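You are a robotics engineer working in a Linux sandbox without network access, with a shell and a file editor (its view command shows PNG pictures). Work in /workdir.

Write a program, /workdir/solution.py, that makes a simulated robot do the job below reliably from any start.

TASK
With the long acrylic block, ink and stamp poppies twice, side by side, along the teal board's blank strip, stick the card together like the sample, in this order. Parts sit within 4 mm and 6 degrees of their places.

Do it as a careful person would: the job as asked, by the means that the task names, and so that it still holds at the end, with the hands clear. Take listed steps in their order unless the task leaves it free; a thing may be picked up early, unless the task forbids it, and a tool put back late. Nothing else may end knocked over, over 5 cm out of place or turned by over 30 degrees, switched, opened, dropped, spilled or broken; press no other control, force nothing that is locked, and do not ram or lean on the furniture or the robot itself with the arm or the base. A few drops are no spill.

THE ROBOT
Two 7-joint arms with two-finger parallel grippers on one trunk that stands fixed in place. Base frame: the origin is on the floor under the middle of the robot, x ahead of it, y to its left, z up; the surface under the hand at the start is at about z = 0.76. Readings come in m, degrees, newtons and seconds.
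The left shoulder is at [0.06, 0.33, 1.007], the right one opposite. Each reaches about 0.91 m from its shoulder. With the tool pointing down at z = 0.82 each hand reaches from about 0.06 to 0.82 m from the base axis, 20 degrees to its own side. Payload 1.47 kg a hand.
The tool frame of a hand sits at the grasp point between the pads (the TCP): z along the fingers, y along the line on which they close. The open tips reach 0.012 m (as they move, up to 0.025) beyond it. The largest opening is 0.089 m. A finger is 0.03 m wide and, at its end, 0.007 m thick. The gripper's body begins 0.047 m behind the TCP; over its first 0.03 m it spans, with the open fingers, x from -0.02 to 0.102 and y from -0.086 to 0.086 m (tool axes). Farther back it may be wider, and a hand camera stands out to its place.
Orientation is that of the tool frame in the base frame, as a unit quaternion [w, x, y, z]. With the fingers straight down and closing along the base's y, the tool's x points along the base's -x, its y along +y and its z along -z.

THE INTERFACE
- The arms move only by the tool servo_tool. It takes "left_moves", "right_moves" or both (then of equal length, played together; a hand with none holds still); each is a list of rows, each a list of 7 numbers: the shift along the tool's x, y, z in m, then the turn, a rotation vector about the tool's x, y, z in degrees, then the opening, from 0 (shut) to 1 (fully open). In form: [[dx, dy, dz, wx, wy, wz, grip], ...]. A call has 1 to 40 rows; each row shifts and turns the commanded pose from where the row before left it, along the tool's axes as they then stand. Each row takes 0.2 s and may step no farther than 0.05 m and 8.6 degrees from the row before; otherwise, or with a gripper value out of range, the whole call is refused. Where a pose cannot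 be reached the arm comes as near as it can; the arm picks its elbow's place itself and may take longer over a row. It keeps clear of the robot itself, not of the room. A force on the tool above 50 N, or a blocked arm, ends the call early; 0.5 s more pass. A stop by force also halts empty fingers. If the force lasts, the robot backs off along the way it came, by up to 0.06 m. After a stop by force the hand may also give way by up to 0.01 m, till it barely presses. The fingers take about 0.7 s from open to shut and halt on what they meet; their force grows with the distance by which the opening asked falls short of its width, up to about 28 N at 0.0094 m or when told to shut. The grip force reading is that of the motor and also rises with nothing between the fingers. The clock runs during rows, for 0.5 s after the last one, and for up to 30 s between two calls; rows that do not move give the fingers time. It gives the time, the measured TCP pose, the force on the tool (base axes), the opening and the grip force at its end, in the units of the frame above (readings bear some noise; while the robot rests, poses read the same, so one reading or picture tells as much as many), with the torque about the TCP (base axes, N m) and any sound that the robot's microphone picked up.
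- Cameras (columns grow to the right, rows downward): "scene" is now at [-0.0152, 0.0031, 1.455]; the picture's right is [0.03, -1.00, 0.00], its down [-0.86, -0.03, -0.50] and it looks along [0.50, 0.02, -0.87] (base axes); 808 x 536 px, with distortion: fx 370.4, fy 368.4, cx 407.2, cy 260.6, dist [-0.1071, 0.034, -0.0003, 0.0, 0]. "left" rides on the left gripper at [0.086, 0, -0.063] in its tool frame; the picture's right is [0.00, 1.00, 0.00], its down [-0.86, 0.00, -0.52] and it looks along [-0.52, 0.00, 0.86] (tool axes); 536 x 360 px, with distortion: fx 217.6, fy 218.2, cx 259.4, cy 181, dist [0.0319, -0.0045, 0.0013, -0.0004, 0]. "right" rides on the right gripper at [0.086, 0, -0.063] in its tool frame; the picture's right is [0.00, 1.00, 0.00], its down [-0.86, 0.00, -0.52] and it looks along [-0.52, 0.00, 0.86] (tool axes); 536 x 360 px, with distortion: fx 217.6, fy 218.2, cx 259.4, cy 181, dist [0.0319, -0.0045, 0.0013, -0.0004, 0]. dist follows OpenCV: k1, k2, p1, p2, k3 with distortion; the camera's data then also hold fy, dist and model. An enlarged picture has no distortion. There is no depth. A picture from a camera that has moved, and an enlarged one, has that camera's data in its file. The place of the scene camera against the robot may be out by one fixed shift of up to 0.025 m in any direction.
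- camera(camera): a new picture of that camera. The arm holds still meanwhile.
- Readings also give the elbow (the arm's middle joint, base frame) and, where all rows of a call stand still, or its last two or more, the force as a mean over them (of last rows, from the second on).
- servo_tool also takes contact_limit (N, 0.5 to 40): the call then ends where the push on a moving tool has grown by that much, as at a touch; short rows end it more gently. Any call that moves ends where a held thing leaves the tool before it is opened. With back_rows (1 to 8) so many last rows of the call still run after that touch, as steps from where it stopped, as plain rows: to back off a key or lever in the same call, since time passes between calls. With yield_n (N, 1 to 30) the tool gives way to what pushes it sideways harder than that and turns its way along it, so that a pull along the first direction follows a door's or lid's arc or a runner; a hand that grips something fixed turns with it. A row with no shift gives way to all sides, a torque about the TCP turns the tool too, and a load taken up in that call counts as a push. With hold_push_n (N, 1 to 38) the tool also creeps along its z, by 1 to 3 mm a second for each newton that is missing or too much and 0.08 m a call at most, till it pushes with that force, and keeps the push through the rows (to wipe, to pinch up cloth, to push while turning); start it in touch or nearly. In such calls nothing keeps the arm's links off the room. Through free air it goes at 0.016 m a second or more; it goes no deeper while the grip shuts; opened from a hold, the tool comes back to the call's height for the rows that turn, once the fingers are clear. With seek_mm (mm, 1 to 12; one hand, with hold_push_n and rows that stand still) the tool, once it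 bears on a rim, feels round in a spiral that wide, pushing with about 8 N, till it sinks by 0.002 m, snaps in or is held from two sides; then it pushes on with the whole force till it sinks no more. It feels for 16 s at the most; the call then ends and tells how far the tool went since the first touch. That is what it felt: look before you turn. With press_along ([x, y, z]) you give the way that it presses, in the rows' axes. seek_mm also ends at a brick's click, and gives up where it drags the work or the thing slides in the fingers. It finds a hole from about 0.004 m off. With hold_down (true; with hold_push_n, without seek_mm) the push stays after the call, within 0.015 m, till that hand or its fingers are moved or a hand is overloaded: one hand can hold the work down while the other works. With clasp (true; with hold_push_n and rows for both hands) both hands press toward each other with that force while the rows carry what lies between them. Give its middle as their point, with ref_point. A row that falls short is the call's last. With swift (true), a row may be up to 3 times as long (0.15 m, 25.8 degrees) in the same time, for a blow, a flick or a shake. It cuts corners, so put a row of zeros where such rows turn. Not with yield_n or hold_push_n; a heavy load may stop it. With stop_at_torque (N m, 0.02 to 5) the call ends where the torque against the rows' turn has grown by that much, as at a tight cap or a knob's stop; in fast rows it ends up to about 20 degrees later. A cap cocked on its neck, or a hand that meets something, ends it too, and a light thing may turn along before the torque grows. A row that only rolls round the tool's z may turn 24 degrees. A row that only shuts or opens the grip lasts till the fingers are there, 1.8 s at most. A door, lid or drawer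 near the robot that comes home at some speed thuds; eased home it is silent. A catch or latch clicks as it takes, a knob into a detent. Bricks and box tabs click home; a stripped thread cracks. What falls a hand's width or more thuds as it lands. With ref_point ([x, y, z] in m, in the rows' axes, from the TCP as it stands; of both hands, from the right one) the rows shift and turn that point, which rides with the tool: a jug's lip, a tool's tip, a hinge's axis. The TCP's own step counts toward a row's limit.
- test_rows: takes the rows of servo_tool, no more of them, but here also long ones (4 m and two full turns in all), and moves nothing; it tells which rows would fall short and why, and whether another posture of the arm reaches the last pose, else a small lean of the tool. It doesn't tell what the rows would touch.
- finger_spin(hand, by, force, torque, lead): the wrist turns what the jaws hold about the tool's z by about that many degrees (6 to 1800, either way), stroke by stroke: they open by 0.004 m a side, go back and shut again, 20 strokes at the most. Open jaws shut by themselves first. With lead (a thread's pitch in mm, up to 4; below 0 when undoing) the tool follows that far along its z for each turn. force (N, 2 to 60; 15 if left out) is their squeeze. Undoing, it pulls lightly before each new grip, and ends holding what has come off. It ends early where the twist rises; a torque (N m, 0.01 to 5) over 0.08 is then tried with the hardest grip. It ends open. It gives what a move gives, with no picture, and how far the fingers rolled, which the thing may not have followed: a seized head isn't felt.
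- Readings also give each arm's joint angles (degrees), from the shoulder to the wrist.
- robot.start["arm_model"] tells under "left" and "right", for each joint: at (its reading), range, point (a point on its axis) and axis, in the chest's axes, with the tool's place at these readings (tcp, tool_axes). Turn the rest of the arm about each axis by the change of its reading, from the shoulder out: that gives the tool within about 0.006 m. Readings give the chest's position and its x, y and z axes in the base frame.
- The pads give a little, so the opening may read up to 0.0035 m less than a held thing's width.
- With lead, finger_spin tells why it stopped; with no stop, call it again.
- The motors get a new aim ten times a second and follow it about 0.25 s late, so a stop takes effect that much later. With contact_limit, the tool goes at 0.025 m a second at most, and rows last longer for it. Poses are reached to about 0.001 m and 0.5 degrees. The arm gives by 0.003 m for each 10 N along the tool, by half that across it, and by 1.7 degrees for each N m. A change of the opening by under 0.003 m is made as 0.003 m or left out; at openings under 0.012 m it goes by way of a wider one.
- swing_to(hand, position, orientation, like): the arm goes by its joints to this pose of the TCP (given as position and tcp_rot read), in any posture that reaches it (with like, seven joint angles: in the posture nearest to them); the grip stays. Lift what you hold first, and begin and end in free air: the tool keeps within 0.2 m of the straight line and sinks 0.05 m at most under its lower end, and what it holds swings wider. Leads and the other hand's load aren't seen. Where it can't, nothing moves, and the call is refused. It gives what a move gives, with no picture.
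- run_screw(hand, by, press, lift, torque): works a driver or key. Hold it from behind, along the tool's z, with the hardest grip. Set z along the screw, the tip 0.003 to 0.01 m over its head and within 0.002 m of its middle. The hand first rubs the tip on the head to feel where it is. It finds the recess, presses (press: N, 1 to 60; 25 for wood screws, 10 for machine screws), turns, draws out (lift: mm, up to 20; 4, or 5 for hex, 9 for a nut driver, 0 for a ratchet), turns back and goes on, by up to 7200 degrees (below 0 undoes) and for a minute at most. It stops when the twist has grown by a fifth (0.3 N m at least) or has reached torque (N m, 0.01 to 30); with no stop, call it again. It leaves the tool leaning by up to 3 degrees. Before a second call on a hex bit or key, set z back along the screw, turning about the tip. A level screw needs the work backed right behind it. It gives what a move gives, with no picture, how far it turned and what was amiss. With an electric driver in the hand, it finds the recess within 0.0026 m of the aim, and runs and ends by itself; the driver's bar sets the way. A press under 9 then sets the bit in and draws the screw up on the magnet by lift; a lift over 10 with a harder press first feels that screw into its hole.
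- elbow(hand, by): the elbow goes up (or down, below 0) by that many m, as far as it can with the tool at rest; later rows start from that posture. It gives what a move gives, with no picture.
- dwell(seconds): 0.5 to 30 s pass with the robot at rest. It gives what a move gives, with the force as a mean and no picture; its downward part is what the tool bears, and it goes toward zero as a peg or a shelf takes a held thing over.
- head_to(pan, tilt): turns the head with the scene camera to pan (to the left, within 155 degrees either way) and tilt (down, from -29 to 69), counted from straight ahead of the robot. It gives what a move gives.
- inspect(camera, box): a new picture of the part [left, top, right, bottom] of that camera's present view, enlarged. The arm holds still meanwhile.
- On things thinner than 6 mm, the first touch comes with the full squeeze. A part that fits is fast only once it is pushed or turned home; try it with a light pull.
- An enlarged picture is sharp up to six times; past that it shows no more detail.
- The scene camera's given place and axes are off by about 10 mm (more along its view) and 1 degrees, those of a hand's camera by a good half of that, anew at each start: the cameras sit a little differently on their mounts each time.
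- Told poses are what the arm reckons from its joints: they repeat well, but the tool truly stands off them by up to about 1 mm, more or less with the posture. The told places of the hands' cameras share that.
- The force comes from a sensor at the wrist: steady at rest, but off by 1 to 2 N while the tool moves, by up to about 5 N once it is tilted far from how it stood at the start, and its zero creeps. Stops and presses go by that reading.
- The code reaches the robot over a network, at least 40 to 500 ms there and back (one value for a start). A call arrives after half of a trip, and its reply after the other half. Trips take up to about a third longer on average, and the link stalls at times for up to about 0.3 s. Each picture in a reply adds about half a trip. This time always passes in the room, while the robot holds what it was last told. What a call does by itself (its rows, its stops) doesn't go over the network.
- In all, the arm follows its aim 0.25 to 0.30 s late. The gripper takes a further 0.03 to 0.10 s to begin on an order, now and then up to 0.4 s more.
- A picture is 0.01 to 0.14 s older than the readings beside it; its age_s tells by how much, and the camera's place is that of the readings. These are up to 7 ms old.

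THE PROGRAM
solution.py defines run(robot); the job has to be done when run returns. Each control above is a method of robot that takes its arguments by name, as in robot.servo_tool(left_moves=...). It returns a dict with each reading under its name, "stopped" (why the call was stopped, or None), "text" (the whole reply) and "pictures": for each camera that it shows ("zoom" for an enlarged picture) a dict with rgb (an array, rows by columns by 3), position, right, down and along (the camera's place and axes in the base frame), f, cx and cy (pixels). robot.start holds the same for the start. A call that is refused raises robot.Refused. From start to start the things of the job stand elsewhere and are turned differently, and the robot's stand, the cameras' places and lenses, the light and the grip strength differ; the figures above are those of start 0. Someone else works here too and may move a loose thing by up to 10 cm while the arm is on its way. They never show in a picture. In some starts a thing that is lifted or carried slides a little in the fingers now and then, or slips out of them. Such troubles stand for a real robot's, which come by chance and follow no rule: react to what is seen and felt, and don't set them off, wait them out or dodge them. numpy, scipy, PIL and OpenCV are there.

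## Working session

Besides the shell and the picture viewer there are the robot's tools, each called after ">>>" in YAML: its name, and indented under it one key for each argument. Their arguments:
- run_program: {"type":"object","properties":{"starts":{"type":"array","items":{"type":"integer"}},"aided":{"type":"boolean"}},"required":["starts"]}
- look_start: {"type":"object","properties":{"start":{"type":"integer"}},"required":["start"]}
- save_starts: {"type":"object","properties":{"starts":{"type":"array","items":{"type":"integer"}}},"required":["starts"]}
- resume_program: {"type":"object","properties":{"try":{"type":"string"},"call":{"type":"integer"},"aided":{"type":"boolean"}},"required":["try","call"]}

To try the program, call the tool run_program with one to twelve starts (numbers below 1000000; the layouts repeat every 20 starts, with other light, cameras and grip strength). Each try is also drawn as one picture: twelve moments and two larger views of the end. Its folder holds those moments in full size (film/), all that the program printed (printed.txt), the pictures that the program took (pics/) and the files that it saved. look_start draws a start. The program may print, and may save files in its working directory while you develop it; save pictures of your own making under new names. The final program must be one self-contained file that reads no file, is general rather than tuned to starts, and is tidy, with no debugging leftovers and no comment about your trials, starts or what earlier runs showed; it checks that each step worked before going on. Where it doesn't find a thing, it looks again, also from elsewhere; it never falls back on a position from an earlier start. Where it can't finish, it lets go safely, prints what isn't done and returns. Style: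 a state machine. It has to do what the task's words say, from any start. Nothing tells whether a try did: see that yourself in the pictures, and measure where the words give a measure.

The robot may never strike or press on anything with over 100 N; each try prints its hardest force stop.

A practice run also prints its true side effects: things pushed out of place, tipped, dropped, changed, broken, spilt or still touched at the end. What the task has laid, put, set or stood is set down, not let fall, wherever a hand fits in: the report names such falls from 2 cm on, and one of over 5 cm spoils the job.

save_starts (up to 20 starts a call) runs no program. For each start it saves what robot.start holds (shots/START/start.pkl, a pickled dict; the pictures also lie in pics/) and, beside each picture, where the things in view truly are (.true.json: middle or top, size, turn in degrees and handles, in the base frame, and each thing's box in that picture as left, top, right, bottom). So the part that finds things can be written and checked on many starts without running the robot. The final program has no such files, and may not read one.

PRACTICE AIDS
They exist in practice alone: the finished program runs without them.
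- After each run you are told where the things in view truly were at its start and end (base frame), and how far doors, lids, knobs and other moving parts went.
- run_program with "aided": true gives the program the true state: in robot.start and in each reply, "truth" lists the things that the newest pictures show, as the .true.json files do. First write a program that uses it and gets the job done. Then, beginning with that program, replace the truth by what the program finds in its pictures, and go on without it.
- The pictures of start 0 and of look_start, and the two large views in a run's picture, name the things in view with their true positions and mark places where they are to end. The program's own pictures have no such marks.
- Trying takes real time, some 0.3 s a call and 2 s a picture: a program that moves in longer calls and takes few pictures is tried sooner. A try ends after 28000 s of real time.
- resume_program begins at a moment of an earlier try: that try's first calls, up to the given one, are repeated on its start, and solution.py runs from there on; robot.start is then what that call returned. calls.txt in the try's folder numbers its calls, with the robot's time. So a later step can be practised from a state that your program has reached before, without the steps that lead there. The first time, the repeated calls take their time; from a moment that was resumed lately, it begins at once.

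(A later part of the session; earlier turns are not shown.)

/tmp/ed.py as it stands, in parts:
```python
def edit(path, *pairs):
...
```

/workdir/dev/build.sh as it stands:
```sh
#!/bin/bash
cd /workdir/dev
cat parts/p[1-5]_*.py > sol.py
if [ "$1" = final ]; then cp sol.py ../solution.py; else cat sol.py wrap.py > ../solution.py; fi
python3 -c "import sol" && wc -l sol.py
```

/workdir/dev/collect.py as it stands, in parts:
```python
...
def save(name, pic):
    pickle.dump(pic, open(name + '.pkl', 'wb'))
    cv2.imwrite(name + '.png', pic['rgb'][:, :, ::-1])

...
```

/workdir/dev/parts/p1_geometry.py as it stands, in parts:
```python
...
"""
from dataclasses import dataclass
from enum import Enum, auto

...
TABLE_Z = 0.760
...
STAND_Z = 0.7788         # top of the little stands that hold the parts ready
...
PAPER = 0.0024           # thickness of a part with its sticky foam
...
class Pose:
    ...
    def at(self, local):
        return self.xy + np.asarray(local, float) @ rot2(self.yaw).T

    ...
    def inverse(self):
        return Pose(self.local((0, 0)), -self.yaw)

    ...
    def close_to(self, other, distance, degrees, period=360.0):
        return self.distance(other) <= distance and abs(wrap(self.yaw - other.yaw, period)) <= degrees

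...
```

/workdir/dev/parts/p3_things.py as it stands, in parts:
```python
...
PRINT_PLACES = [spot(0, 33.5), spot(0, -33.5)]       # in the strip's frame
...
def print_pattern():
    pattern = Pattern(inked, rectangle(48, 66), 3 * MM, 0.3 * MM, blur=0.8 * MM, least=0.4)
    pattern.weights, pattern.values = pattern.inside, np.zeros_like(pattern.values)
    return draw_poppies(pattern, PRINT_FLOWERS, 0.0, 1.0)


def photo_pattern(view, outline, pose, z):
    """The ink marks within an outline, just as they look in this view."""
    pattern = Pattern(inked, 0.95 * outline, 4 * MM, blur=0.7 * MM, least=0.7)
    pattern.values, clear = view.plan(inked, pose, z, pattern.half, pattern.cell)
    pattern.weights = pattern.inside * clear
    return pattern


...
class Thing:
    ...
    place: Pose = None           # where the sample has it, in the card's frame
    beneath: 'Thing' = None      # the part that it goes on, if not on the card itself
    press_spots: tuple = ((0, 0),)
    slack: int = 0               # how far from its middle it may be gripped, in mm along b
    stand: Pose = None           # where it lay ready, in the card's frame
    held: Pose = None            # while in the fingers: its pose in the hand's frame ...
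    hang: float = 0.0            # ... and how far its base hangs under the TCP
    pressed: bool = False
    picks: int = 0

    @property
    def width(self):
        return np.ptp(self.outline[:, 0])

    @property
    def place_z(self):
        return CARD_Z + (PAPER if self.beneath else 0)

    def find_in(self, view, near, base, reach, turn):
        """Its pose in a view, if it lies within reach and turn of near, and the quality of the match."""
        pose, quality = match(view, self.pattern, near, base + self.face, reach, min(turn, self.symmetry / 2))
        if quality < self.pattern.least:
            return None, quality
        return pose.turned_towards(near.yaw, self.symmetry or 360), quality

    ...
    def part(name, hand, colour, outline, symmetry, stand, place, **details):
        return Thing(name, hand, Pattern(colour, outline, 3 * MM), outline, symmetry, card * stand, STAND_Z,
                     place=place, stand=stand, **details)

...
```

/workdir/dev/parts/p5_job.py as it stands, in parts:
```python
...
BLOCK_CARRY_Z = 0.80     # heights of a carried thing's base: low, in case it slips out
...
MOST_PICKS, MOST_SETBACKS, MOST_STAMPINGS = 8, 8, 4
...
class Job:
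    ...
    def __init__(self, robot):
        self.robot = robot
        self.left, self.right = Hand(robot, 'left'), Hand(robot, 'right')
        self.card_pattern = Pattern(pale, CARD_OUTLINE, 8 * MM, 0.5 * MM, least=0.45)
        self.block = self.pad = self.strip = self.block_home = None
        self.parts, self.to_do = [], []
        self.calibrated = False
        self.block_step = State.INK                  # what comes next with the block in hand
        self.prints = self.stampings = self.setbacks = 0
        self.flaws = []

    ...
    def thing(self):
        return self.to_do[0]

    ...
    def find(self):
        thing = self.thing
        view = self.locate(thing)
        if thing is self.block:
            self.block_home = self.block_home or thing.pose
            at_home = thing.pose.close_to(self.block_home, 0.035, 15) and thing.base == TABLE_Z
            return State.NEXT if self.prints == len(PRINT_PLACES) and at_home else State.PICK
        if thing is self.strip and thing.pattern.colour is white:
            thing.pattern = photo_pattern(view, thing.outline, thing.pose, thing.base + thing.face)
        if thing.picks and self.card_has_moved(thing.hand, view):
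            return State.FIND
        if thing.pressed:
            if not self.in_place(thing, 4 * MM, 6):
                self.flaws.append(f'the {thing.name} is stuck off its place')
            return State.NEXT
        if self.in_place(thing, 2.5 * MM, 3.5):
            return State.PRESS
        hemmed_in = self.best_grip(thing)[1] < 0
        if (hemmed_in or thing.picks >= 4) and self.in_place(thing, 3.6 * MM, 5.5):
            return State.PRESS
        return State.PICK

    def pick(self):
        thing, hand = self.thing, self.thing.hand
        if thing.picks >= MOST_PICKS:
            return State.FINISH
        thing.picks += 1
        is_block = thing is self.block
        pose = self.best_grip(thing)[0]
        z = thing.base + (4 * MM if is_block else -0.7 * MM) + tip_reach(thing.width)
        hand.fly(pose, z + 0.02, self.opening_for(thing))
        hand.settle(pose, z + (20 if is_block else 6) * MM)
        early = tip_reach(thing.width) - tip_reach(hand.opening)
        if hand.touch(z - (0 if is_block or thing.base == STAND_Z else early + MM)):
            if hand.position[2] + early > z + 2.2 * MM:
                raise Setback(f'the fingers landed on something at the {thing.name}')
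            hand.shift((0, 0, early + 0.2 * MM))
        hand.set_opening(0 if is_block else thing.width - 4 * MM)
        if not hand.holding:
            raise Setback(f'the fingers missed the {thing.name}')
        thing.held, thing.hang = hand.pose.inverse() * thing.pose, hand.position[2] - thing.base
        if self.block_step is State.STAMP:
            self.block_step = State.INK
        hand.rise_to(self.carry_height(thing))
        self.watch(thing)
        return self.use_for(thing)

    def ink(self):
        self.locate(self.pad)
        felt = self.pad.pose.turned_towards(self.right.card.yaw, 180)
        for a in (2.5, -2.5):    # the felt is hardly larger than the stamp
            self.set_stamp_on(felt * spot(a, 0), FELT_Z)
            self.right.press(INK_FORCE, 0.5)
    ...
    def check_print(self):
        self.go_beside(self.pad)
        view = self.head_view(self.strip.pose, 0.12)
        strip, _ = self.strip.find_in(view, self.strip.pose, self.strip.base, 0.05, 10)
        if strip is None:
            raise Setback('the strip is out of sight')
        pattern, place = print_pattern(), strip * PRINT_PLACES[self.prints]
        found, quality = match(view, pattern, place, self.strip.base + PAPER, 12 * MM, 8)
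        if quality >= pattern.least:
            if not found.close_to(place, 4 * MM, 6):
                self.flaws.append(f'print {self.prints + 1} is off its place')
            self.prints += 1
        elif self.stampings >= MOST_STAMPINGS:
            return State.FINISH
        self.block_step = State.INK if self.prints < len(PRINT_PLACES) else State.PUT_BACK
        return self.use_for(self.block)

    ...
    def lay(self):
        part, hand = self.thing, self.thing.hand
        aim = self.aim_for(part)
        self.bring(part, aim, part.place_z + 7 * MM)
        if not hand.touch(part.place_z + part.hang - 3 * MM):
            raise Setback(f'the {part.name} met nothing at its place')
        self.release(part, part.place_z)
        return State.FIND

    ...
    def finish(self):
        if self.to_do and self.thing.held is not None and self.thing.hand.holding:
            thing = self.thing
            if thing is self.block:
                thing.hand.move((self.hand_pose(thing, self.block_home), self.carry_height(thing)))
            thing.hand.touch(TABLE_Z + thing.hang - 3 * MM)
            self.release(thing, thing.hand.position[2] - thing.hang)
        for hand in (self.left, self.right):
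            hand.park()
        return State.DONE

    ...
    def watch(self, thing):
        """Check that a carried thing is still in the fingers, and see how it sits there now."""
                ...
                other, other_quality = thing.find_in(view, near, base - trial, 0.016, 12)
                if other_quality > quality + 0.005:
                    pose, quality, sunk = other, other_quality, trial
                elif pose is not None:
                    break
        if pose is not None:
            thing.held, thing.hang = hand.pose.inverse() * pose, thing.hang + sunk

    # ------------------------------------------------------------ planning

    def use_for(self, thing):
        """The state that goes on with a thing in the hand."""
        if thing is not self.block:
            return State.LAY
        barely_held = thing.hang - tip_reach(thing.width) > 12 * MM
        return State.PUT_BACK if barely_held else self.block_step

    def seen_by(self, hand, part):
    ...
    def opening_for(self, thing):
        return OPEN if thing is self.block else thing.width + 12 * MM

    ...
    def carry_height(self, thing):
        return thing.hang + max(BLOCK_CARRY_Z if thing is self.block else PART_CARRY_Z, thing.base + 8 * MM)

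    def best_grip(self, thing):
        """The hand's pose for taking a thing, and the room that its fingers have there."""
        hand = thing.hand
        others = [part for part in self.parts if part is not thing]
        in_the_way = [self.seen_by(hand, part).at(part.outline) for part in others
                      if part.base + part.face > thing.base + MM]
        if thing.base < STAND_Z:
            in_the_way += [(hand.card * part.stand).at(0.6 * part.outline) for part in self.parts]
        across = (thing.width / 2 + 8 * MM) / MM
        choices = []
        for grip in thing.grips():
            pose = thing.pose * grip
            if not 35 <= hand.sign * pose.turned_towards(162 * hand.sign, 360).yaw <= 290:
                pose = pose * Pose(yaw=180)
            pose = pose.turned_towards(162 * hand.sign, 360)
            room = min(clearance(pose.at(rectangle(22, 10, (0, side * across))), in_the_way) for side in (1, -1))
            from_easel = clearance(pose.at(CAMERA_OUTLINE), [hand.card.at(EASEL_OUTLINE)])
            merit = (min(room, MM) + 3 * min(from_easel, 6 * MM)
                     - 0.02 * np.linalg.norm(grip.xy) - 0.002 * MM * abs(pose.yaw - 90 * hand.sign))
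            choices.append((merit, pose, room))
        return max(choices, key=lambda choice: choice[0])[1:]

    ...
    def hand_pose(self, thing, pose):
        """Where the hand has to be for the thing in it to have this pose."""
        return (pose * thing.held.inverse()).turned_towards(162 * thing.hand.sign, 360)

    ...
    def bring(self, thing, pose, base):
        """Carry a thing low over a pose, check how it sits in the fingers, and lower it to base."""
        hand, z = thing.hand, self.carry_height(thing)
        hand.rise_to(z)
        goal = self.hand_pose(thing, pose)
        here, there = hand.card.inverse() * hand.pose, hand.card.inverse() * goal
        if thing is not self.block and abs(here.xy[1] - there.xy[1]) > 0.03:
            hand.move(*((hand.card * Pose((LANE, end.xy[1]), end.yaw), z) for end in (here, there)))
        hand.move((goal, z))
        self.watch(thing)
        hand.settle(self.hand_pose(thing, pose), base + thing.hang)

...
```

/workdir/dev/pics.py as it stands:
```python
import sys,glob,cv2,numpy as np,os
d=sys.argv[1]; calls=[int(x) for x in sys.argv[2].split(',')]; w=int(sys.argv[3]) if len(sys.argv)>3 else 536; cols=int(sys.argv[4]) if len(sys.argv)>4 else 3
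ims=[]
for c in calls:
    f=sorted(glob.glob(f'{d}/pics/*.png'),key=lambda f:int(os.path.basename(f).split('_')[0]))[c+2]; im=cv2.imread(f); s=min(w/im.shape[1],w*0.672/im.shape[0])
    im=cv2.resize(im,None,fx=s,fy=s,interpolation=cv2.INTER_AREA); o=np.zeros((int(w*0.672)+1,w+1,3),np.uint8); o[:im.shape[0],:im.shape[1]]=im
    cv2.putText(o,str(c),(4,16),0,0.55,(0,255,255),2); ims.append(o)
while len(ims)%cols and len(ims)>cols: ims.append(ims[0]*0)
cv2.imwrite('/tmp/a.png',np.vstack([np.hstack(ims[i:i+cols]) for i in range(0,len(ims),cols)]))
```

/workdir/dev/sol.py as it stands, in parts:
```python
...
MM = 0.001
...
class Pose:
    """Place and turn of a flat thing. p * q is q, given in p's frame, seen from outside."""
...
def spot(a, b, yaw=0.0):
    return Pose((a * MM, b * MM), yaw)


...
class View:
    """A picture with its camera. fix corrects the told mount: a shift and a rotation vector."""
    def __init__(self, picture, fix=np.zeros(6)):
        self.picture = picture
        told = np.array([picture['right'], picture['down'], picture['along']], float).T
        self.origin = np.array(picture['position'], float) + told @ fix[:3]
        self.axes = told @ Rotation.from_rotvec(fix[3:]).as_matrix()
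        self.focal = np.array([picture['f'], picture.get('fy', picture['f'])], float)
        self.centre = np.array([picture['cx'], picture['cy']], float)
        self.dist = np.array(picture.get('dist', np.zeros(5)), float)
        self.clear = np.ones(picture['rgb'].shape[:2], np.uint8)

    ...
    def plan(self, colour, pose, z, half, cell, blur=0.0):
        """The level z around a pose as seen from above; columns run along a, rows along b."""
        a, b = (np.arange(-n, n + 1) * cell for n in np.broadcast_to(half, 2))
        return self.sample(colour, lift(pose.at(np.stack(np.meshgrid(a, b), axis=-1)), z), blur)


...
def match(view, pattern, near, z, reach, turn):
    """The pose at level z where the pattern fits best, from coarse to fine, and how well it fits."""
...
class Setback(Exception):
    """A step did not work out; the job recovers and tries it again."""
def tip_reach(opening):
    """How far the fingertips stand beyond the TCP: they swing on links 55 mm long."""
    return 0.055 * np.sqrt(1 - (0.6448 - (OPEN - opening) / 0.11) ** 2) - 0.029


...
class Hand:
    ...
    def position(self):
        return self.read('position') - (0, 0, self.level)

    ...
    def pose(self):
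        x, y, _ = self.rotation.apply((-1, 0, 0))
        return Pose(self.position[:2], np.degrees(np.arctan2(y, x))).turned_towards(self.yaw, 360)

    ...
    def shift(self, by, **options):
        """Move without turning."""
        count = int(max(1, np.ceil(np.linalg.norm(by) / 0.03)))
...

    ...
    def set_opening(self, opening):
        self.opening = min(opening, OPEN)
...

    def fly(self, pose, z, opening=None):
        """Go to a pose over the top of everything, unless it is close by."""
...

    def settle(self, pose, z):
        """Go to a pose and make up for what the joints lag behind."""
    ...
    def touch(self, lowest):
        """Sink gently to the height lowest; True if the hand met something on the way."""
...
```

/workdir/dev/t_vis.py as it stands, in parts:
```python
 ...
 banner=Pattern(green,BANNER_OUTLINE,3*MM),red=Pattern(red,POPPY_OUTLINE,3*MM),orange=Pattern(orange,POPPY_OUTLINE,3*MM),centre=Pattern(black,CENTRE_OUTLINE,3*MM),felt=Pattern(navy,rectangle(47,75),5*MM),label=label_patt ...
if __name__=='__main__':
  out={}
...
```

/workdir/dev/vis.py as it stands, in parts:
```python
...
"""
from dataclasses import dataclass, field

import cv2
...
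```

```bash
cd /workdir; grep -n -v "^      true" runs/020_start0/log.txt | grep -E "pale|cal |inked|STOP|SETBACK" | cut -c1-170 | head -40; echo; awk '/^FIND strip/{f=1} f' runs/020_start0/log.txt | head -90 | cut -c1-170
```

```text
25:   match pale (299.5,59.5,-0.6) rel (19.3,2.4,-1.2) q 0.94
28:   match pale (298.8,58.8,-0.4) rel (-0.7,-0.8,0.2) q 0.85
29:   match pale (302.5,56.2,-0.2) rel (3.0,-3.2,0.4) q 0.49
31:   match pale (298.9,59.5,-0.5) rel (-0.6,-0.0,0.1) q 0.85
33:   match pale (298.9,59.5,-0.5) rel (-0.6,-0.0,0.1) q 0.90
35:   match pale (295.0,64.5,-0.5) rel (-4.6,5.0,0.1) q 0.89
37:   match pale (294.8,54.6,-0.5) rel (-4.6,-5.0,0.1) q 0.89
38:   cal left (293.9,59.7,-0.4) level -1.0 fix [4.5, 1.3, 3.7, 8.0, 1.6, -0.1]
40:   match pale (285.2,58.2,0.1) rel (-8.6,-1.6,0.5) q 0.97
43:   match pale (284.7,56.9,0.1) rel (-0.5,-1.3,0.0) q 0.89
44:   match pale (272.7,59.0,-1.5) rel (-12.5,0.8,-1.6) q 0.73
46:   match pale (284.6,58.2,0.1) rel (-0.6,-0.0,0.0) q 0.92
48:   match pale (284.7,58.2,-0.3) rel (-0.5,0.0,-0.4) q 0.97
50:   match pale (290.8,67.9,0.1) rel (5.6,9.7,0.0) q 0.92
52:   match pale (293.2,50.8,0.1) rel (8.0,-7.4,0.0) q 0.97
53:   cal right (293.8,59.7,0.1) level -0.1 fix [9.7, -2.3, -4.3, -7.4, -2.4, -4.3]
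138:   match inked (272.0,-72.3,-0.5) rel (0.9,-4.5,-0.6) q 0.72
191:   match inked (271.7,-136.9,-0.5) rel (0.3,-2.1,-0.6) q 0.72
221:   STOP 196 stopped in row 7 (right hand): the held thing left the tool; the commanded pose is now the measured one
223:   SETBACK lay stopped in row 7 (right hand): the held thing left the tool; the commanded pose is now the measured one
246:   match pale (293.8,59.7,0.1) rel (-0.0,0.0,0.0) q 0.78
252:   SETBACK pick the fingers missed the strip
275:   match pale (293.8,59.7,0.1) rel (-0.0,0.0,0.0) q 0.77
280:   SETBACK pick the fingers missed the strip
303:   match pale (293.8,59.7,0.1) rel (-0.0,0.0,0.0) q 0.77
307:   SETBACK pick the fingers landed on something at the strip
330:   match pale (293.8,59.7,0.1) rel (-0.0,0.0,0.0) q 0.78
335:   SETBACK pick the fingers missed the strip
359:   match pale (293.8,59.7,0.1) rel (-0.0,0.0,0.0) q 0.78
365:   SETBACK pick the fingers missed the strip
388:   match pale (293.8,59.2,0.1) rel (0.0,-0.5,0.0) q 0.77
392:   SETBACK pick the fingers landed on something at the strip
415:   match pale (293.8,59.7,0.1) rel (-0.0,0.0,0.0) q 0.78
421:   SETBACK pick the fingers missed the strip
444:   match pale (293.8,59.7,0.1) rel (-0.0,0.0,0.0) q 0.77

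FIND strip call 183 t 240.7 cpu 16
   pic 41 call 186
   see strip (285.9,-112.1,0.1) q 0.94 near (285.5,-112.1,0.1) base 778.8 card (-8.1,-171.8,0.0)
PICK strip call 186 t 247.4 cpu 17
   settle off [-0.1, 0.2, 0.6] yaw 0.4 n 191 j7 -50.0
   touch False at [286.2, -111.7, 800.5] tip 780.9 low 800.5 F [0.1, -0.1, 0.0]
      true blank strip: (286, -112, 780, -90, 0)
   open 53.0 gap 57.2 gf 9.0 at [286.3, -111.7, 800.9] F [0.7, 0.3, 0.7]
      true blank strip: (286, -112, 789, -90, 0)
   pic 42 call 195
   see strip (284.1,-112.4,0.1) q 0.94 near (285.3,-112.4,0.1) base 787.9 card (-10.0,-172.0,-0.0)
   held (0.4,-1.6,89.6) hang 22.1 gap 57.2 gf 8.8
LAY strip call 195 t 256.9 cpu 17
   aim (13.5,0.0,0.0)
   STOP 196 stopped in row 7 (right hand): the held thing left the tool; the commanded pose is now the measured one
      true blank strip: (312, -39, 779, -89, 4)
   SETBACK lay stopped in row 7 (right hand): the held thing left the tool; the commanded pose is now the measured one
RECOVER strip call 196 t 259.8 cpu 17
   pic 43 call 200
   see strip None q 0.42 near (310.5,55.0,-0.0) base 760.0
   see strip None q 0.60 near (310.5,55.0,-0.0) base 772.6
   see strip (310.8,-37.7,0.8) q 0.72 near (310.5,55.0,-0.0) base 778.8 card (16.8,-97.4,0.7)
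   pic 44 call 202
   pic 45 call 205
   see strip None q 0.39 near (310.8,-37.7,0.8) base 760.0
   see strip None q 0.39 near (310.8,-37.7,0.8) base 760.0
   see strip None q 0.67 near (310.8,-37.7,0.8) base 771.0
   see strip None q 0.62 near (310.8,-37.7,0.8) base 771.0
   see strip (310.2,-40.2,0.5) q 0.72 near (310.8,-37.7,0.8) base 772.6 card (16.3,-99.9,0.5)
   see strip None q 0.67 near (310.8,-37.7,0.8) base 772.6
   see strip (310.5,-39.7,0.4) q 0.80 near (310.8,-37.7,0.8) base 775.0 card (16.6,-99.4,0.3)
   see strip (310.3,-40.0,0.3) q 0.74 near (310.8,-37.7,0.8) base 775.0 card (16.4,-99.7,0.3)
   see strip (310.8,-38.9,0.7) q 0.91 near (310.8,-37.7,0.8) base 778.8 card (16.9,-98.6,0.6)
   see strip (310.8,-38.5,0.5) q 0.85 near (310.8,-37.7,0.8) base 778.8 card (16.9,-98.2,0.4)
   see strip (311.0,-38.2,0.7) q 0.92 near (310.8,-37.7,0.8) base 781.2 card (17.1,-97.9,0.6)
   see strip (311.0,-37.4,0.7) q 0.89 near (310.8,-37.7,0.8) base 781.2 card (17.1,-97.1,0.6)
FIND strip call 205 t 270.9 cpu 24
   pic 46 call 208
   see strip (310.8,-38.0,0.5) q 0.82 near (310.8,-38.5,0.5) base 778.8 card (16.9,-97.7,0.4)
   match pale (293.8,59.7,0.1) rel (-0.0,0.0,0.0) q 0.78
PICK strip call 208 t 279.0 cpu 24
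   settle off [-0.2, -0.5, -0.1] yaw 0.0 n 213 j7 -41.2
   touch False at [310.9, -38.2, 801.1] tip 781.3 low 800.5 F [-0.2, -0.1, -0.1]
      true blank strip: (313, -39, 779, -89, 11)
   open 53.0 gap 52.8 gf 0.9 at [310.8, -38.0, 801.7] F [-0.5, -0.5, 2.6]
   SETBACK pick the fingers missed the strip
RECOVER strip call 215 t 287.4 cpu 24
   pic 47 call 219
   see strip None q 0.49 near (310.8,-38.0,0.5) base 760.0
   see strip (311.1,-41.7,0.8) q 0.78 near (310.8,-38.0,0.5) base 772.6 card (17.2,-101.4,0.7)
   see strip (311.6,-38.8,1.0) q 0.82 near (310.8,-38.0,0.5) base 778.8 card (17.7,-98.5,0.9)
   pic 48 call 221
   pic 49 call 224
   see strip None q 0.41 near (311.6,-38.8,1.0) base 760.0
   see strip None q 0.42 near (311.6,-38.8,1.0) base 760.0
   see strip (310.8,-40.8,0.6) q 0.73 near (311.6,-38.8,1.0) base 771.0 card (16.8,-100.5,0.6)
   see strip (310.5,-42.5,0.7) q 0.71 near (311.6,-38.8,1.0) base 771.0 card (16.5,-102.2,0.6)
   see strip (310.8,-40.5,0.9) q 0.79 near (311.6,-38.8,1.0) base 772.6 card (16.9,-100.2,0.8)
   see strip (310.8,-41.7,1.0) q 0.75 near (311.6,-38.8,1.0) base 772.6 card (16.8,-101.4,0.9)
   see strip (311.1,-39.7,0.9) q 0.85 near (311.6,-38.8,1.0) base 775.0 card (17.2,-99.4,0.8)
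   see strip (310.8,-40.5,0.9) q 0.80 near (311.6,-38.8,1.0) base 775.0 card (16.9,-100.2,0.8)
   see strip (311.3,-38.8,0.9) q 0.88 near (311.6,-38.8,1.0) base 778.8 card (17.4,-98.5,0.8)
   see strip (311.1,-38.8,0.7) q 0.82 near (311.6,-38.8,1.0) base 778.8 card (17.2,-98.5,0.6)
   see strip (311.6,-38.3,1.0) q 0.84 near (311.6,-38.8,1.0) base 781.2 card (17.7,-98.0,0.9)
   see strip (311.5,-37.6,1.0) q 0.80 near (311.6,-38.8,1.0) base 781.2 card (17.6,-97.3,0.9)
FIND strip call 224 t 298.1 cpu 30
   pic 50 call 227
   see strip (311.1,-38.3,1.0) q 0.77 near (311.1,-38.8,0.7) base 778.8 card (17.2,-98.0,0.9)
   match pale (293.8,59.7,0.1) rel (-0.0,0.0,0.0) q 0.77
PICK strip call 227 t 305.6 cpu 31
   settle off [1.1, 0.4, 0.8] yaw -0.1 n 232 j7 -41.5
   touch False at [311.4, -38.7, 800.4] tip 780.6 low 800.5 F [0.2, 0.0, 0.0]
   open 53.0 gap 53.2 gf 0.8 at [311.2, -38.1, 802.0] F [-1.4, -0.1, 3.4]
   SETBACK pick the fingers missed the strip
RECOVER strip call 234 t 314.1 cpu 31
   pic 51 call 238
   see strip None q 0.49 near (311.1,-38.3,1.0) base 760.0
   see strip (311.4,-41.1,1.0) q 0.79 near (311.1,-38.3,1.0) base 772.6 card (17.5,-100.8,0.9)
   see strip (311.7,-38.3,1.0) q 0.84 near (311.1,-38.3,1.0) base 778.8 card (17.7,-98.0,1.0)
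   pic 52 call 240
   pic 53 call 243
   see strip None q 0.42 near (311.7,-38.3,1.0) base 760.0
   see strip None q 0.43 near (311.7,-38.3,1.0) base 760.0
   see strip (311.2,-40.8,1.0) q 0.74 near (311.7,-38.3,1.0) base 771.0 card (17.2,-100.5,0.9)
   see strip (311.4,-41.8,1.0) q 0.72 near (311.7,-38.3,1.0) base 771.0 card (17.5,-101.5,1.0)
   see strip (311.2,-40.6,1.0) q 0.79 near (311.7,-38.3,1.0) base 772.6 card (17.3,-100.3,1.0)
   see strip (311.6,-41.1,1.0) q 0.76 near (311.7,-38.3,1.0) base 772.6 card (17.7,-100.8,1.0)
   see strip (311.4,-39.8,1.0) q 0.86 near (311.7,-38.3,1.0) base 775.0 card (17.4,-99.5,1.0)
   see strip (311.7,-40.0,1.0) q 0.80 near (311.7,-38.3,1.0) base 775.0 card (17.8,-99.7,1.0)
   see strip (311.7,-38.8,1.0) q 0.88 near (311.7,-38.3,1.0) base 778.8 card (17.7,-98.5,1.0)
```

```bash
cd /workdir; python3 dev/pics.py runs/020_start0 42,43,46,50 536 2
```

```text
(no output)
```

View /tmp/a.png

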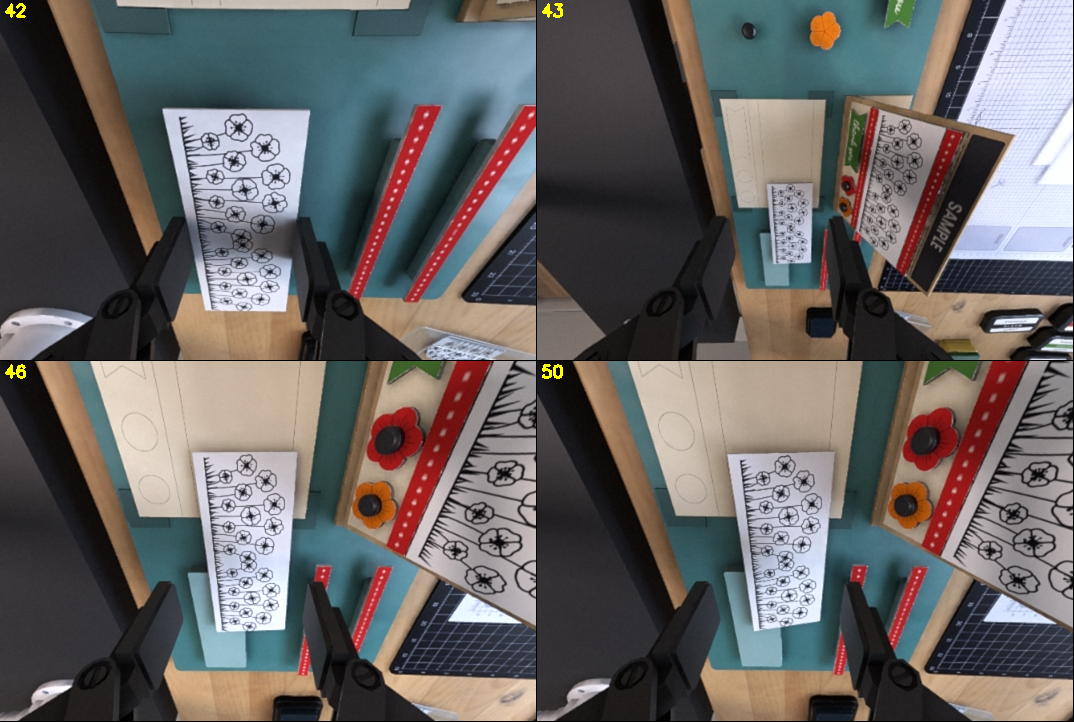

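```bash
cd /workdir; cat > dev/ortho.py <<'E'
"""python3 dev/ortho.py run picidx[,..] a b z_mm half_a half_b [cell]  (card frame) -> /tmp/a.png"""
import sys; sys.path.insert(0,'/workdir/dev')
from sol import *
import json, pickle, glob, os
from PIL import Image
def load(run):
    cal=pickle.load(open(run+'/cal.pkl','rb'))
    fs=sorted(f[:-4] for f in glob.glob(run+'/pics/*.png') if not os.path.basename(f).startswith('000'))
    def view(i):
        p=fs[i-1]; side=p.split('_')[-1]
        d=json.load(open(p+'.json')); d['rgb']=np.array(Image.open(p+'.png').convert('RGB'))
        if side in cal:
            fix,level,card=cal[side]; d['position']=np.subtract(d['position'],(0,0,level)); return View(d,fix),Pose(*card)
        return View(d),Pose(*cal['right'][2])
    return view
def ortho(v,pose,z,ha,hb,cell):
    im=np.stack([v.plan(lambda rgb:rgb[...,c],pose,z,np.array([int(ha/cell),int(hb/cell)]),cell*MM)[0] for c in range(3)],-1)
    return np.ascontiguousarray(np.clip(im,0,255).astype(np.uint8).transpose(1,0,2)[::-1,::-1])
if __name__=='__main__':
    view=load(sys.argv[1]); a,b,z,ha,hb=map(float,sys.argv[3:8]); cell=float(sys.argv[8]) if len(sys.argv)>8 else 0.25
    ims=[]
    for i in map(int,sys.argv[2].split(',')):
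        v,card=view(i); im=ortho(v,card*spot(a,b),z*MM,ha,hb,cell)
        H,W=im.shape[:2]
        for k in range(-200,201,10):
            x=int(W//2-k/cell); y=int(H//2-k/cell)
            cv2.line(im,(x,0),(x,8 if k%50 else 16),(255,255,0),1); cv2.line(im,(0,y),(8 if k%50 else 16,y),(255,255,0),1)
        ims.append(im)
    Image.fromarray(np.vstack(ims)).save('/tmp/a.png')
E
python3 dev/ortho.py runs/020_start0 41 -8.1 -171.8 781.2 40 85 0.2; cp /tmp/a.png /tmp/b.png; python3 dev/ortho.py runs/020_start0 43,47 30 -150 778.8 100 110 0.4; python3 -c "
from PIL import Image
a=Image.open('/tmp/a.png');b=Image.open('/tmp/b.png')
a=a.crop((0,500,a.width,1002)); c=Image.new('RGB',(max(a.width,b.width),a.height+b.height));c.paste(b,(0,0));c.paste(a,(0,b.height));c.save('/tmp/a.png')"
```

```text
(no output)
```

View /tmp/a.png

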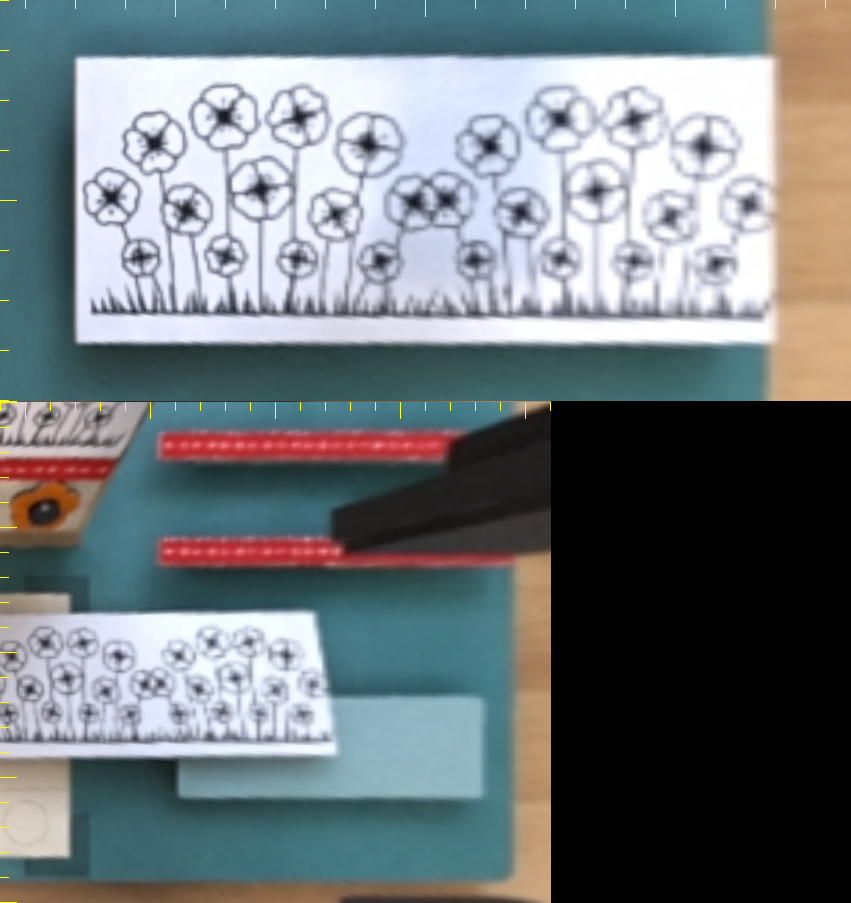

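```bash
cd /workdir/dev/parts; PYTHONPATH=.. python3 - <<'E'
from ed import edit
edit('p1_geometry.py', ("from dataclasses import dataclass\n", "from dataclasses import dataclass, field\n"))
edit('p3_things.py',
 ("""    picks: int = 0
""", """    picks: int = 0
    failed_grips: list = field(default_factory=list)
"""),
 ("""    @property
    def place_z(self):""", '''    @property
    def depth(self):
        """How far it or the fingertips that hold it reach under the TCP."""
        return max(self.hang, tip_reach(self.width))

    @property
    def place_z(self):'''),
)
edit('p5_job.py',
 (("        is_block = thing is self.block\n", "        if not hand.holding:\n            raise Setback(f'the fingers missed"), """        pose = self.best_grip(thing)[0]
        thing.failed_grips.append(pose)
        level = thing.base + tip_reach(thing.width)
        swing = tip_reach(thing.width) - tip_reach(hand.opening)     # the tips sink as they close
        if thing is self.block:
            start, lowest, highest = 24 * MM, 4 * MM, 6 * MM
        elif thing.base == STAND_Z and thing.pose.close_to(hand.card * thing.stand, 5 * MM, 8):
            start, lowest, highest = 5 * MM, -0.7 * MM, 1.5 * MM
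        else:                    # it may lie aslant: feel for the ground beside it
            start, lowest, highest = 8 * MM, -6 * MM - swing, 1.5 * MM
        hand.fly(pose, level + start + 0.015, self.opening_for(thing))
        hand.settle(pose, level + start)
        if hand.touch(level + lowest):
            if hand.position[2] + swing > level + highest:
                raise Setback(f'the fingers landed on something at the {thing.name}')
            hand.shift((0, 0, swing + 0.2 * MM))
        hand.set_opening(0 if thing is self.block else thing.width - 4 * MM)
"""),
 ("""        thing.held, thing.hang = hand.pose.inverse() * thing.pose, hand.position[2] - thing.base
""", """        thing.failed_grips.clear()
        thing.held, thing.hang = hand.pose.inverse() * thing.pose, hand.position[2] - thing.base
"""),
 ("""            thing.pattern = photo_pattern(view, thing.outline, thing.pose, thing.base + thing.face)
""", """            self.judge_prints(view)
            thing.pattern = photo_pattern(view, thing.outline, thing.pose, thing.base + thing.face)
"""),
 (("        pattern, place = print_pattern(), strip * PRINT_PLACES[self.prints]\n", "        elif self.stampings >= MOST_STAMPINGS:"), """        place = strip * PRINT_PLACES[self.prints]
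        if match(view, self.print_pattern, place, self.strip.base + PAPER, 12 * MM, 8)[1] >= self.print_pattern.least:
            self.prints += 1
"""),
 ("""        self.block = self.pad = self.strip = self.block_home = None
""", """        self.print_pattern = print_pattern()
        self.block = self.pad = self.strip = self.block_home = None
"""),
 ("""    # ------------------------------------------------------------ planning
""", '''    def judge_prints(self, view):
        for number, place in enumerate(PRINT_PLACES, 1):
            place = self.strip.pose * place
            found, _ = match(view, self.print_pattern, place, self.strip.base + PAPER, 12 * MM, 8)
            if not found.close_to(place, 4 * MM, 6):
                self.flaws.append(f'print {number} is off its place')

    # ------------------------------------------------------------ planning
'''),
 ("return thing.hang + max(BLOCK_CARRY_Z", "return thing.depth + max(BLOCK_CARRY_Z"),
 (".at(0.6 * part.outline) for part in self.parts]", ".at((0.75, 0.9) * part.outline) for part in self.parts]"),
 ("""        if thing.base < STAND_Z:
            in_the_way +=""", """        if thing.base < STAND_Z or thing.failed_grips:
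            in_the_way +="""),
 ("""            merit = (min(room, MM) + 3 * min(from_easel, 6 * MM)
""", """            failures = sum(pose.close_to(failed, 12 * MM, 15) for failed in thing.failed_grips)
            merit = (min(room, MM) + 3 * min(from_easel, 6 * MM) - 2 * MM * failures
"""),
 ('''        """Carry a thing low over a pose, check how it sits in the fingers, and lower it to base."""''',
  '''        """Carry a thing low over a pose, and lower it to base until it is seen to hang just there."""'''),
 ("""        self.watch(thing)
        hand.settle(self.hand_pose(thing, pose), base + thing.hang)
""", """        self.watch(thing)
        for _ in range(3):
            hang = thing.hang
            hand.settle(self.hand_pose(thing, pose), base + thing.depth)
            self.watch(thing)
            if thing.hang == hang and (hand.pose * thing.held).close_to(pose, 1 * MM, 1.5):
                break
"""),
 ("        if not hand.touch(part.place_z + part.hang - 3 * MM):", "        if not hand.touch(part.place_z + part.depth - 3 * MM):"),
 ("""            thing.hand.touch(TABLE_Z + thing.hang - 3 * MM)""", """            thing.hand.touch(TABLE_Z + thing.depth - 3 * MM)"""),
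)
E
sed -n '/def pick/,/def ink/p' p5_job.py; sed -n '/def check_print/,/def put_back/p' p5_job.py; cat ../ed.py; cd /workdir; dev/build.sh
```

```text
    def pick(self):
        thing, hand = self.thing, self.thing.hand
        if thing.picks >= MOST_PICKS:
            return State.FINISH
        thing.picks += 1
        pose = self.best_grip(thing)[0]
        thing.failed_grips.append(pose)
        level = thing.base + tip_reach(thing.width)
        swing = tip_reach(thing.width) - tip_reach(hand.opening)     # the tips sink as they close
        if thing is self.block:
            start, lowest, highest = 24 * MM, 4 * MM, 6 * MM
        elif thing.base == STAND_Z and thing.pose.close_to(hand.card * thing.stand, 5 * MM, 8):
            start, lowest, highest = 5 * MM, -0.7 * MM, 1.5 * MM
        else:                    # it may lie aslant: feel for the ground beside it
            start, lowest, highest = 8 * MM, -6 * MM - swing, 1.5 * MM
        hand.fly(pose, level + start + 0.015, self.opening_for(thing))
        hand.settle(pose, level + start)
        if hand.touch(level + lowest):
            if hand.position[2] + swing > level + highest:
                raise Setback(f'the fingers landed on something at the {thing.name}')
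            hand.shift((0, 0, swing + 0.2 * MM))
        hand.set_opening(0 if thing is self.block else thing.width - 4 * MM)
        if not hand.holding:
            raise Setback(f'the fingers missed the {thing.name}')
        thing.failed_grips.clear()
        thing.held, thing.hang = hand.pose.inverse() * thing.pose, hand.position[2] - thing.base
        if self.block_step is State.STAMP:
            self.block_step = State.INK
        hand.rise_to(self.carry_height(thing))
        self.watch(thing)
        return self.use_for(thing)

    def ink(self):
    def check_print(self):
        self.go_beside(self.pad)
        view = self.head_view(self.strip.pose, 0.12)
        strip, _ = self.strip.find_in(view, self.strip.pose, self.strip.base, 0.05, 10)
        if strip is None:
            raise Setback('the strip is out of sight')
        place = strip * PRINT_PLACES[self.prints]
        if match(view, self.print_pattern, place, self.strip.base + PAPER, 12 * MM, 8)[1] >= self.print_pattern.least:
            self.prints += 1
        elif self.stampings >= MOST_STAMPINGS:
            return State.FINISH
        self.block_step = State.INK if self.prints < len(PRINT_PLACES) else State.PUT_BACK
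        return self.use_for(self.block)

    def put_back(self):
def edit(path, *pairs):
    s = open(path).read()
    for old, new in pairs:
        if isinstance(old, tuple):
            a = s.index(old[0]); b = s.index(old[1], a + 1); s = s[:a] + new + s[b:]
        else:
            assert s.count(old) == 1, (s.count(old), old)
            s = s.replace(old, new)
    open(path, 'w').write(s)
1189 sol.py
```

>>> run_program:
  starts: [0,1,10]
  aided: true

```text
start 0: the program ran to its end; ended at 984 s after 788 calls; force stops 0; side effects: pc orange is still touched; picture: runs/021_start0/film.png
truly, at the start (base frame, m): long acrylic block middle [0.509, -0.301, 0.772], turned 161.0 degrees; blank strip middle [0.287, -0.112, 0.78], turned -90.0 degrees; red dotted border middle [0.365, -0.112, 0.78], turned -90.0 degrees; red dotted border middle [0.407, -0.112, 0.78], turned -90.0 degrees; green banner middle [0.403, 0.22, 0.78], turned -90.0 degrees; red paper poppy middle [0.343, 0.258, 0.78], turned -90.0 degrees; orange paper poppy middle [0.343, 0.186, 0.78], turned -90.0 degrees; black poppy centre middle [0.279, 0.258, 0.781], turned -90.0 degrees; black poppy centre middle [0.279, 0.186, 0.781], turned -90.0 degrees; black ink pad middle [0.371, -0.318, 0.769], turned 0.0 degrees; poppy field cling stamp middle [0.509, -0.301, 0.762], turned -19.0 degrees; sample card easel middle [0.404, 0.06, 0.831], turned -90.0 degrees; teal layout board middle [0.335, 0.06, 0.769], turned -90.0 degrees; cream card base middle [0.295, 0.06, 0.772], turned -90.0 degrees; dragonfly cling stamp middle [0.646, 0.248, 0.767], turned -79.0 degrees; grid paper middle [0.636, 0.098, 0.763], its own corners [[0.497, 0.314, 0.763], [0.496, -0.118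, 0.763], [0.775, -0.119, 0.763], [0.776, 0.313, 0.763]], 100% lying open
truly, at the end (base frame, m): long acrylic block middle [0.509, -0.301, 0.772], turned 160.0 degrees; blank strip middle [0.299, 0.059, 0.775], turned -87.0 degrees; red dotted border middle [0.265, 0.057, 0.775], turned -87.0 degrees; red dotted border middle [0.336, 0.059, 0.774], turned -88.0 degrees; green banner middle [0.402, 0.22, 0.78], turned -90.0 degrees; red paper poppy middle [0.342, 0.258, 0.78], turned -90.0 degrees; orange paper poppy middle [0.332, 0.5, 1.054], turned -94.0 degrees; black poppy centre middle [0.278, 0.258, 0.781], turned -90.0 degrees; black poppy centre middle [0.278, 0.186, 0.781], turned -90.0 degrees; stamp cleaner spray trigger middle [0.498, -0.62, 0.94], turned to -0.0 degrees (shut 0.0, open 20.0); stamp cleaner spray middle [0.525, -0.635, 0.872], turned -30.0 degrees; black ink pad middle [0.372, -0.318, 0.769], turned 1.0 degrees; stamp scrub pad middle [0.545, -0.5, 0.767], turned -93.0 degrees; plate of the stamping platform middle [0.576, 0.62, 0.775], turned to -0.2 degrees (shut 0.0, open 108.0); butterfly cling stamp middle [0.58, 0.62, 0.77], turned 90.0 degrees; poppy field cling stamp middle [0.509, -0.301, 0.762], turned -20.0 degrees
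truly, parts that move: plate of the stamping platform turns from 0 (shut) to 108 (open) degrees: -0.2 at the start, -0.2 to -0.2 on the way, -0.2 at the end; stamp cleaner spray trigger turns from 0 (shut) to 20 (open) degrees: -0 at the start, -0 to -0 on the way, -0 at the end
press: the card clings to the fingers
find: the orange poppy is not seen clearly
find: the orange poppy is not seen clearly
find: the orange poppy is not seen clearly
recover: the orange poppy is nowhere in sight
recover: the orange poppy is nowhere in sight
recover: the orange poppy is nowhere in sight
recover: the orange poppy is nowhere in sight
recover: the orange poppy is nowhere in sight
recover: the orange poppy is nowhere in sight
Not done: the red poppy is not stuck on; the banner is not stuck on; the orange poppy's centre is not stuck on; the red poppy's centre is not stuck on.

start 1: the program ran to its end; ended at 662 s after 632 calls; force stops 0; side effects: none; picture: runs/021_start1/film.png
truly, at the start (base frame, m): long acrylic block middle [0.522, -0.349, 0.772], turned -148.0 degrees; blank strip middle [0.287, -0.162, 0.78], turned -90.0 degrees; red dotted border middle [0.365, -0.162, 0.78], turned -90.0 degrees; red dotted border middle [0.407, -0.162, 0.78], turned -90.0 degrees; green banner middle [0.403, 0.17, 0.78], turned -90.0 degrees; red paper poppy middle [0.343, 0.208, 0.78], turned -90.0 degrees; orange paper poppy middle [0.343, 0.136, 0.78], turned -90.0 degrees; black poppy centre middle [0.279, 0.208, 0.781], turned -90.0 degrees; black poppy centre middle [0.279, 0.136, 0.781], turned -90.0 degrees; sample card easel middle [0.404, 0.01, 0.831], turned -90.0 degrees; grid paper middle [0.636, 0.048, 0.763], its own corners [[0.497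, 0.264, 0.763], [0.496, -0.168, 0.763], [0.775, -0.169, 0.763], [0.776, 0.263, 0.763]], 100% lying open; folded white card base middle [0.654, 0.072, 0.764], its own corners [[0.603, 0.142, 0.765], [0.603, 0.002, 0.765], [0.603, 0.002, 0.764], [0.603, 0.142, 0.764]], 52% lying open; white card strip middle [0.652, 0.045, 0.765], its own corners [[0.625, 0.116, 0.766], [0.622, -0.024, 0.765], [0.679, -0.025, 0.765], [0.682, 0.114, 0.766]], 100% lying open; dragonfly cling stamp middle [0.646, 0.198, 0.767], turned -79.0 degrees; black ink pad middle [0.349, -0.322, 0.769], turned -10.0 degrees; teal layout board middle [0.335, 0.01, 0.769], turned -90.0 degrees
truly, at the end (base frame, m): long acrylic block middle [0.522, -0.349, 0.772], turned -148.0 degrees; blank strip middle [0.307, 0.007, 0.775], turned -90.0 degrees; red dotted border middle [0.271, 0.008, 0.775], turned -89.0 degrees; red dotted border middle [0.342, 0.008, 0.775], turned -89.0 degrees; green banner middle [0.253, 0.04, 0.774], turned -90.0 degrees; red paper poppy middle [0.251, -0.015, 0.775], turned -90.0 degrees; orange paper poppy middle [0.251, -0.045, 0.775], turned -91.0 degrees; black poppy centre middle [0.254, -0.012, 0.778], turned -90.0 degrees; black poppy centre middle [0.254, -0.041, 0.779], turned -95.0 degrees; stamp cleaner spray trigger middle [0.498, -0.67, 0.94], turned to -0.0 degrees (shut 0.0, open 20.0); stamp cleaner spray middle [0.525, -0.685, 0.872], turned -30.0 degrees; black ink pad middle [0.349, -0.322, 0.769], turned -10.0 degrees; stamp scrub pad middle [0.545, -0.55, 0.767], turned -93.0 degrees; plate of the stamping platform middle [0.576, 0.57, 0.775], turned to -0.2 degrees (shut 0.0, open 108.0); poppy field cling stamp middle [0.521, -0.349, 0.762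], turned 32.0 degrees; butterfly cling stamp middle [0.58, 0.57, 0.77], turned 90.0 degrees
truly, parts that move: plate of the stamping platform turns from 0 (shut) to 108 (open) degrees: -0.2 at the start, -0.2 to -0.2 on the way, -0.2 at the end; stamp cleaner spray trigger turns from 0 (shut) to 20 (open) degrees: -0 at the start, -0 to -0 on the way, -0 at the end; poppy stamp case lid turns from 0 (shut) to 184 (open) degrees: -0 at the start, -0 to -0 on the way, -0 at the end
The card is stamped and stuck together.

start 10: the program ran to its end; ended at 661 s after 639 calls; force stops 0; side effects: none; picture: runs/021_start10/film.png
truly, at the start (base frame, m): long acrylic block middle [0.539, -0.444, 0.772], turned 21.0 degrees; blank strip middle [0.337, -0.212, 0.78], turned -90.0 degrees; red dotted border middle [0.415, -0.212, 0.78], turned -90.0 degrees; red dotted border middle [0.457, -0.212, 0.78], turned -90.0 degrees; green banner middle [0.453, 0.12, 0.78], turned -90.0 degrees; red paper poppy middle [0.393, 0.158, 0.78], turned -90.0 degrees; orange paper poppy middle [0.393, 0.086, 0.78], turned -90.0 degrees; black poppy centre middle [0.329, 0.158, 0.781], turned -90.0 degrees; black poppy centre middle [0.329, 0.086, 0.781], turned -90.0 degrees; sample card easel middle [0.454, -0.04, 0.831], turned -90.0 degrees; black ink pad middle [0.403, -0.387, 0.769], turned -2.0 degrees; teal layout board middle [0.385, -0.04, 0.769], turned -90.0 degrees; cream card base middle [0.345, -0.04, 0.772], turned -90.0 degrees; poppy field cling stamp middle [0.54, -0.444, 0.762], turned -159.0 degrees; grid paper middle [0.686, -0.002, 0.763], its own corners [[0.547, 0.214, 0.763], [0.546, -0.218, 0.763], [0.825, -0.219, 0.763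], [0.826, 0.213, 0.763]], 100% lying open; white card strip middle [0.702, -0.005, 0.765], its own corners [[0.675, 0.066, 0.766], [0.672, -0.074, 0.765], [0.729, -0.075, 0.765], [0.732, 0.064, 0.766]], 100% lying open
truly, at the end (base frame, m): long acrylic block middle [0.54, -0.444, 0.772], turned 20.0 degrees; blank strip middle [0.357, -0.04, 0.774], turned -90.0 degrees; red dotted border middle [0.322, -0.039, 0.774], turned -90.0 degrees; red dotted border middle [0.393, -0.04, 0.774], turned -90.0 degrees; green banner middle [0.304, -0.008, 0.774], turned -90.0 degrees; red paper poppy middle [0.303, -0.062, 0.774], turned -90.0 degrees; orange paper poppy middle [0.304, -0.092, 0.774], turned -90.0 degrees; black poppy centre middle [0.304, -0.062, 0.777], turned -90.0 degrees; black poppy centre middle [0.305, -0.091, 0.777], turned -90.0 degrees; stamp cleaner spray trigger middle [0.548, -0.72, 0.94], turned to -0.0 degrees (shut 0.0, open 20.0); black ink pad middle [0.402, -0.385, 0.769], turned -3.0 degrees; poppy field cling stamp middle [0.54, -0.444, 0.762], turned -160.0 degrees; stamp cleaner spray middle [0.575, -0.735, 0.872], turned -30.0 degrees; stamp scrub pad middle [0.595, -0.6, 0.767], turned -93.0 degrees; plate of the stamping platform middle [0.626, 0.52, 0.775], turned to -0.2 degrees (shut 0.0, open 108.0); butterfly cling stamp middle [0.63, 0.52, 0.77], turned 90.0 degrees
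truly, parts that move: plate of the stamping platform turns from 0 (shut) to 108 (open) degrees: -0.2 at the start, -0.2 to -0.2 on the way, -0.2 at the end; stamp cleaner spray trigger turns from 0 (shut) to 20 (open) degrees: -0 at the start, -0 to -0 on the way, -0 at the end; poppy stamp case lid turns from 0 (shut) to 184 (open) degrees: -0 at the start, -0 to -0 on the way, -0 at the end
The card is stamped and stuck together.
```

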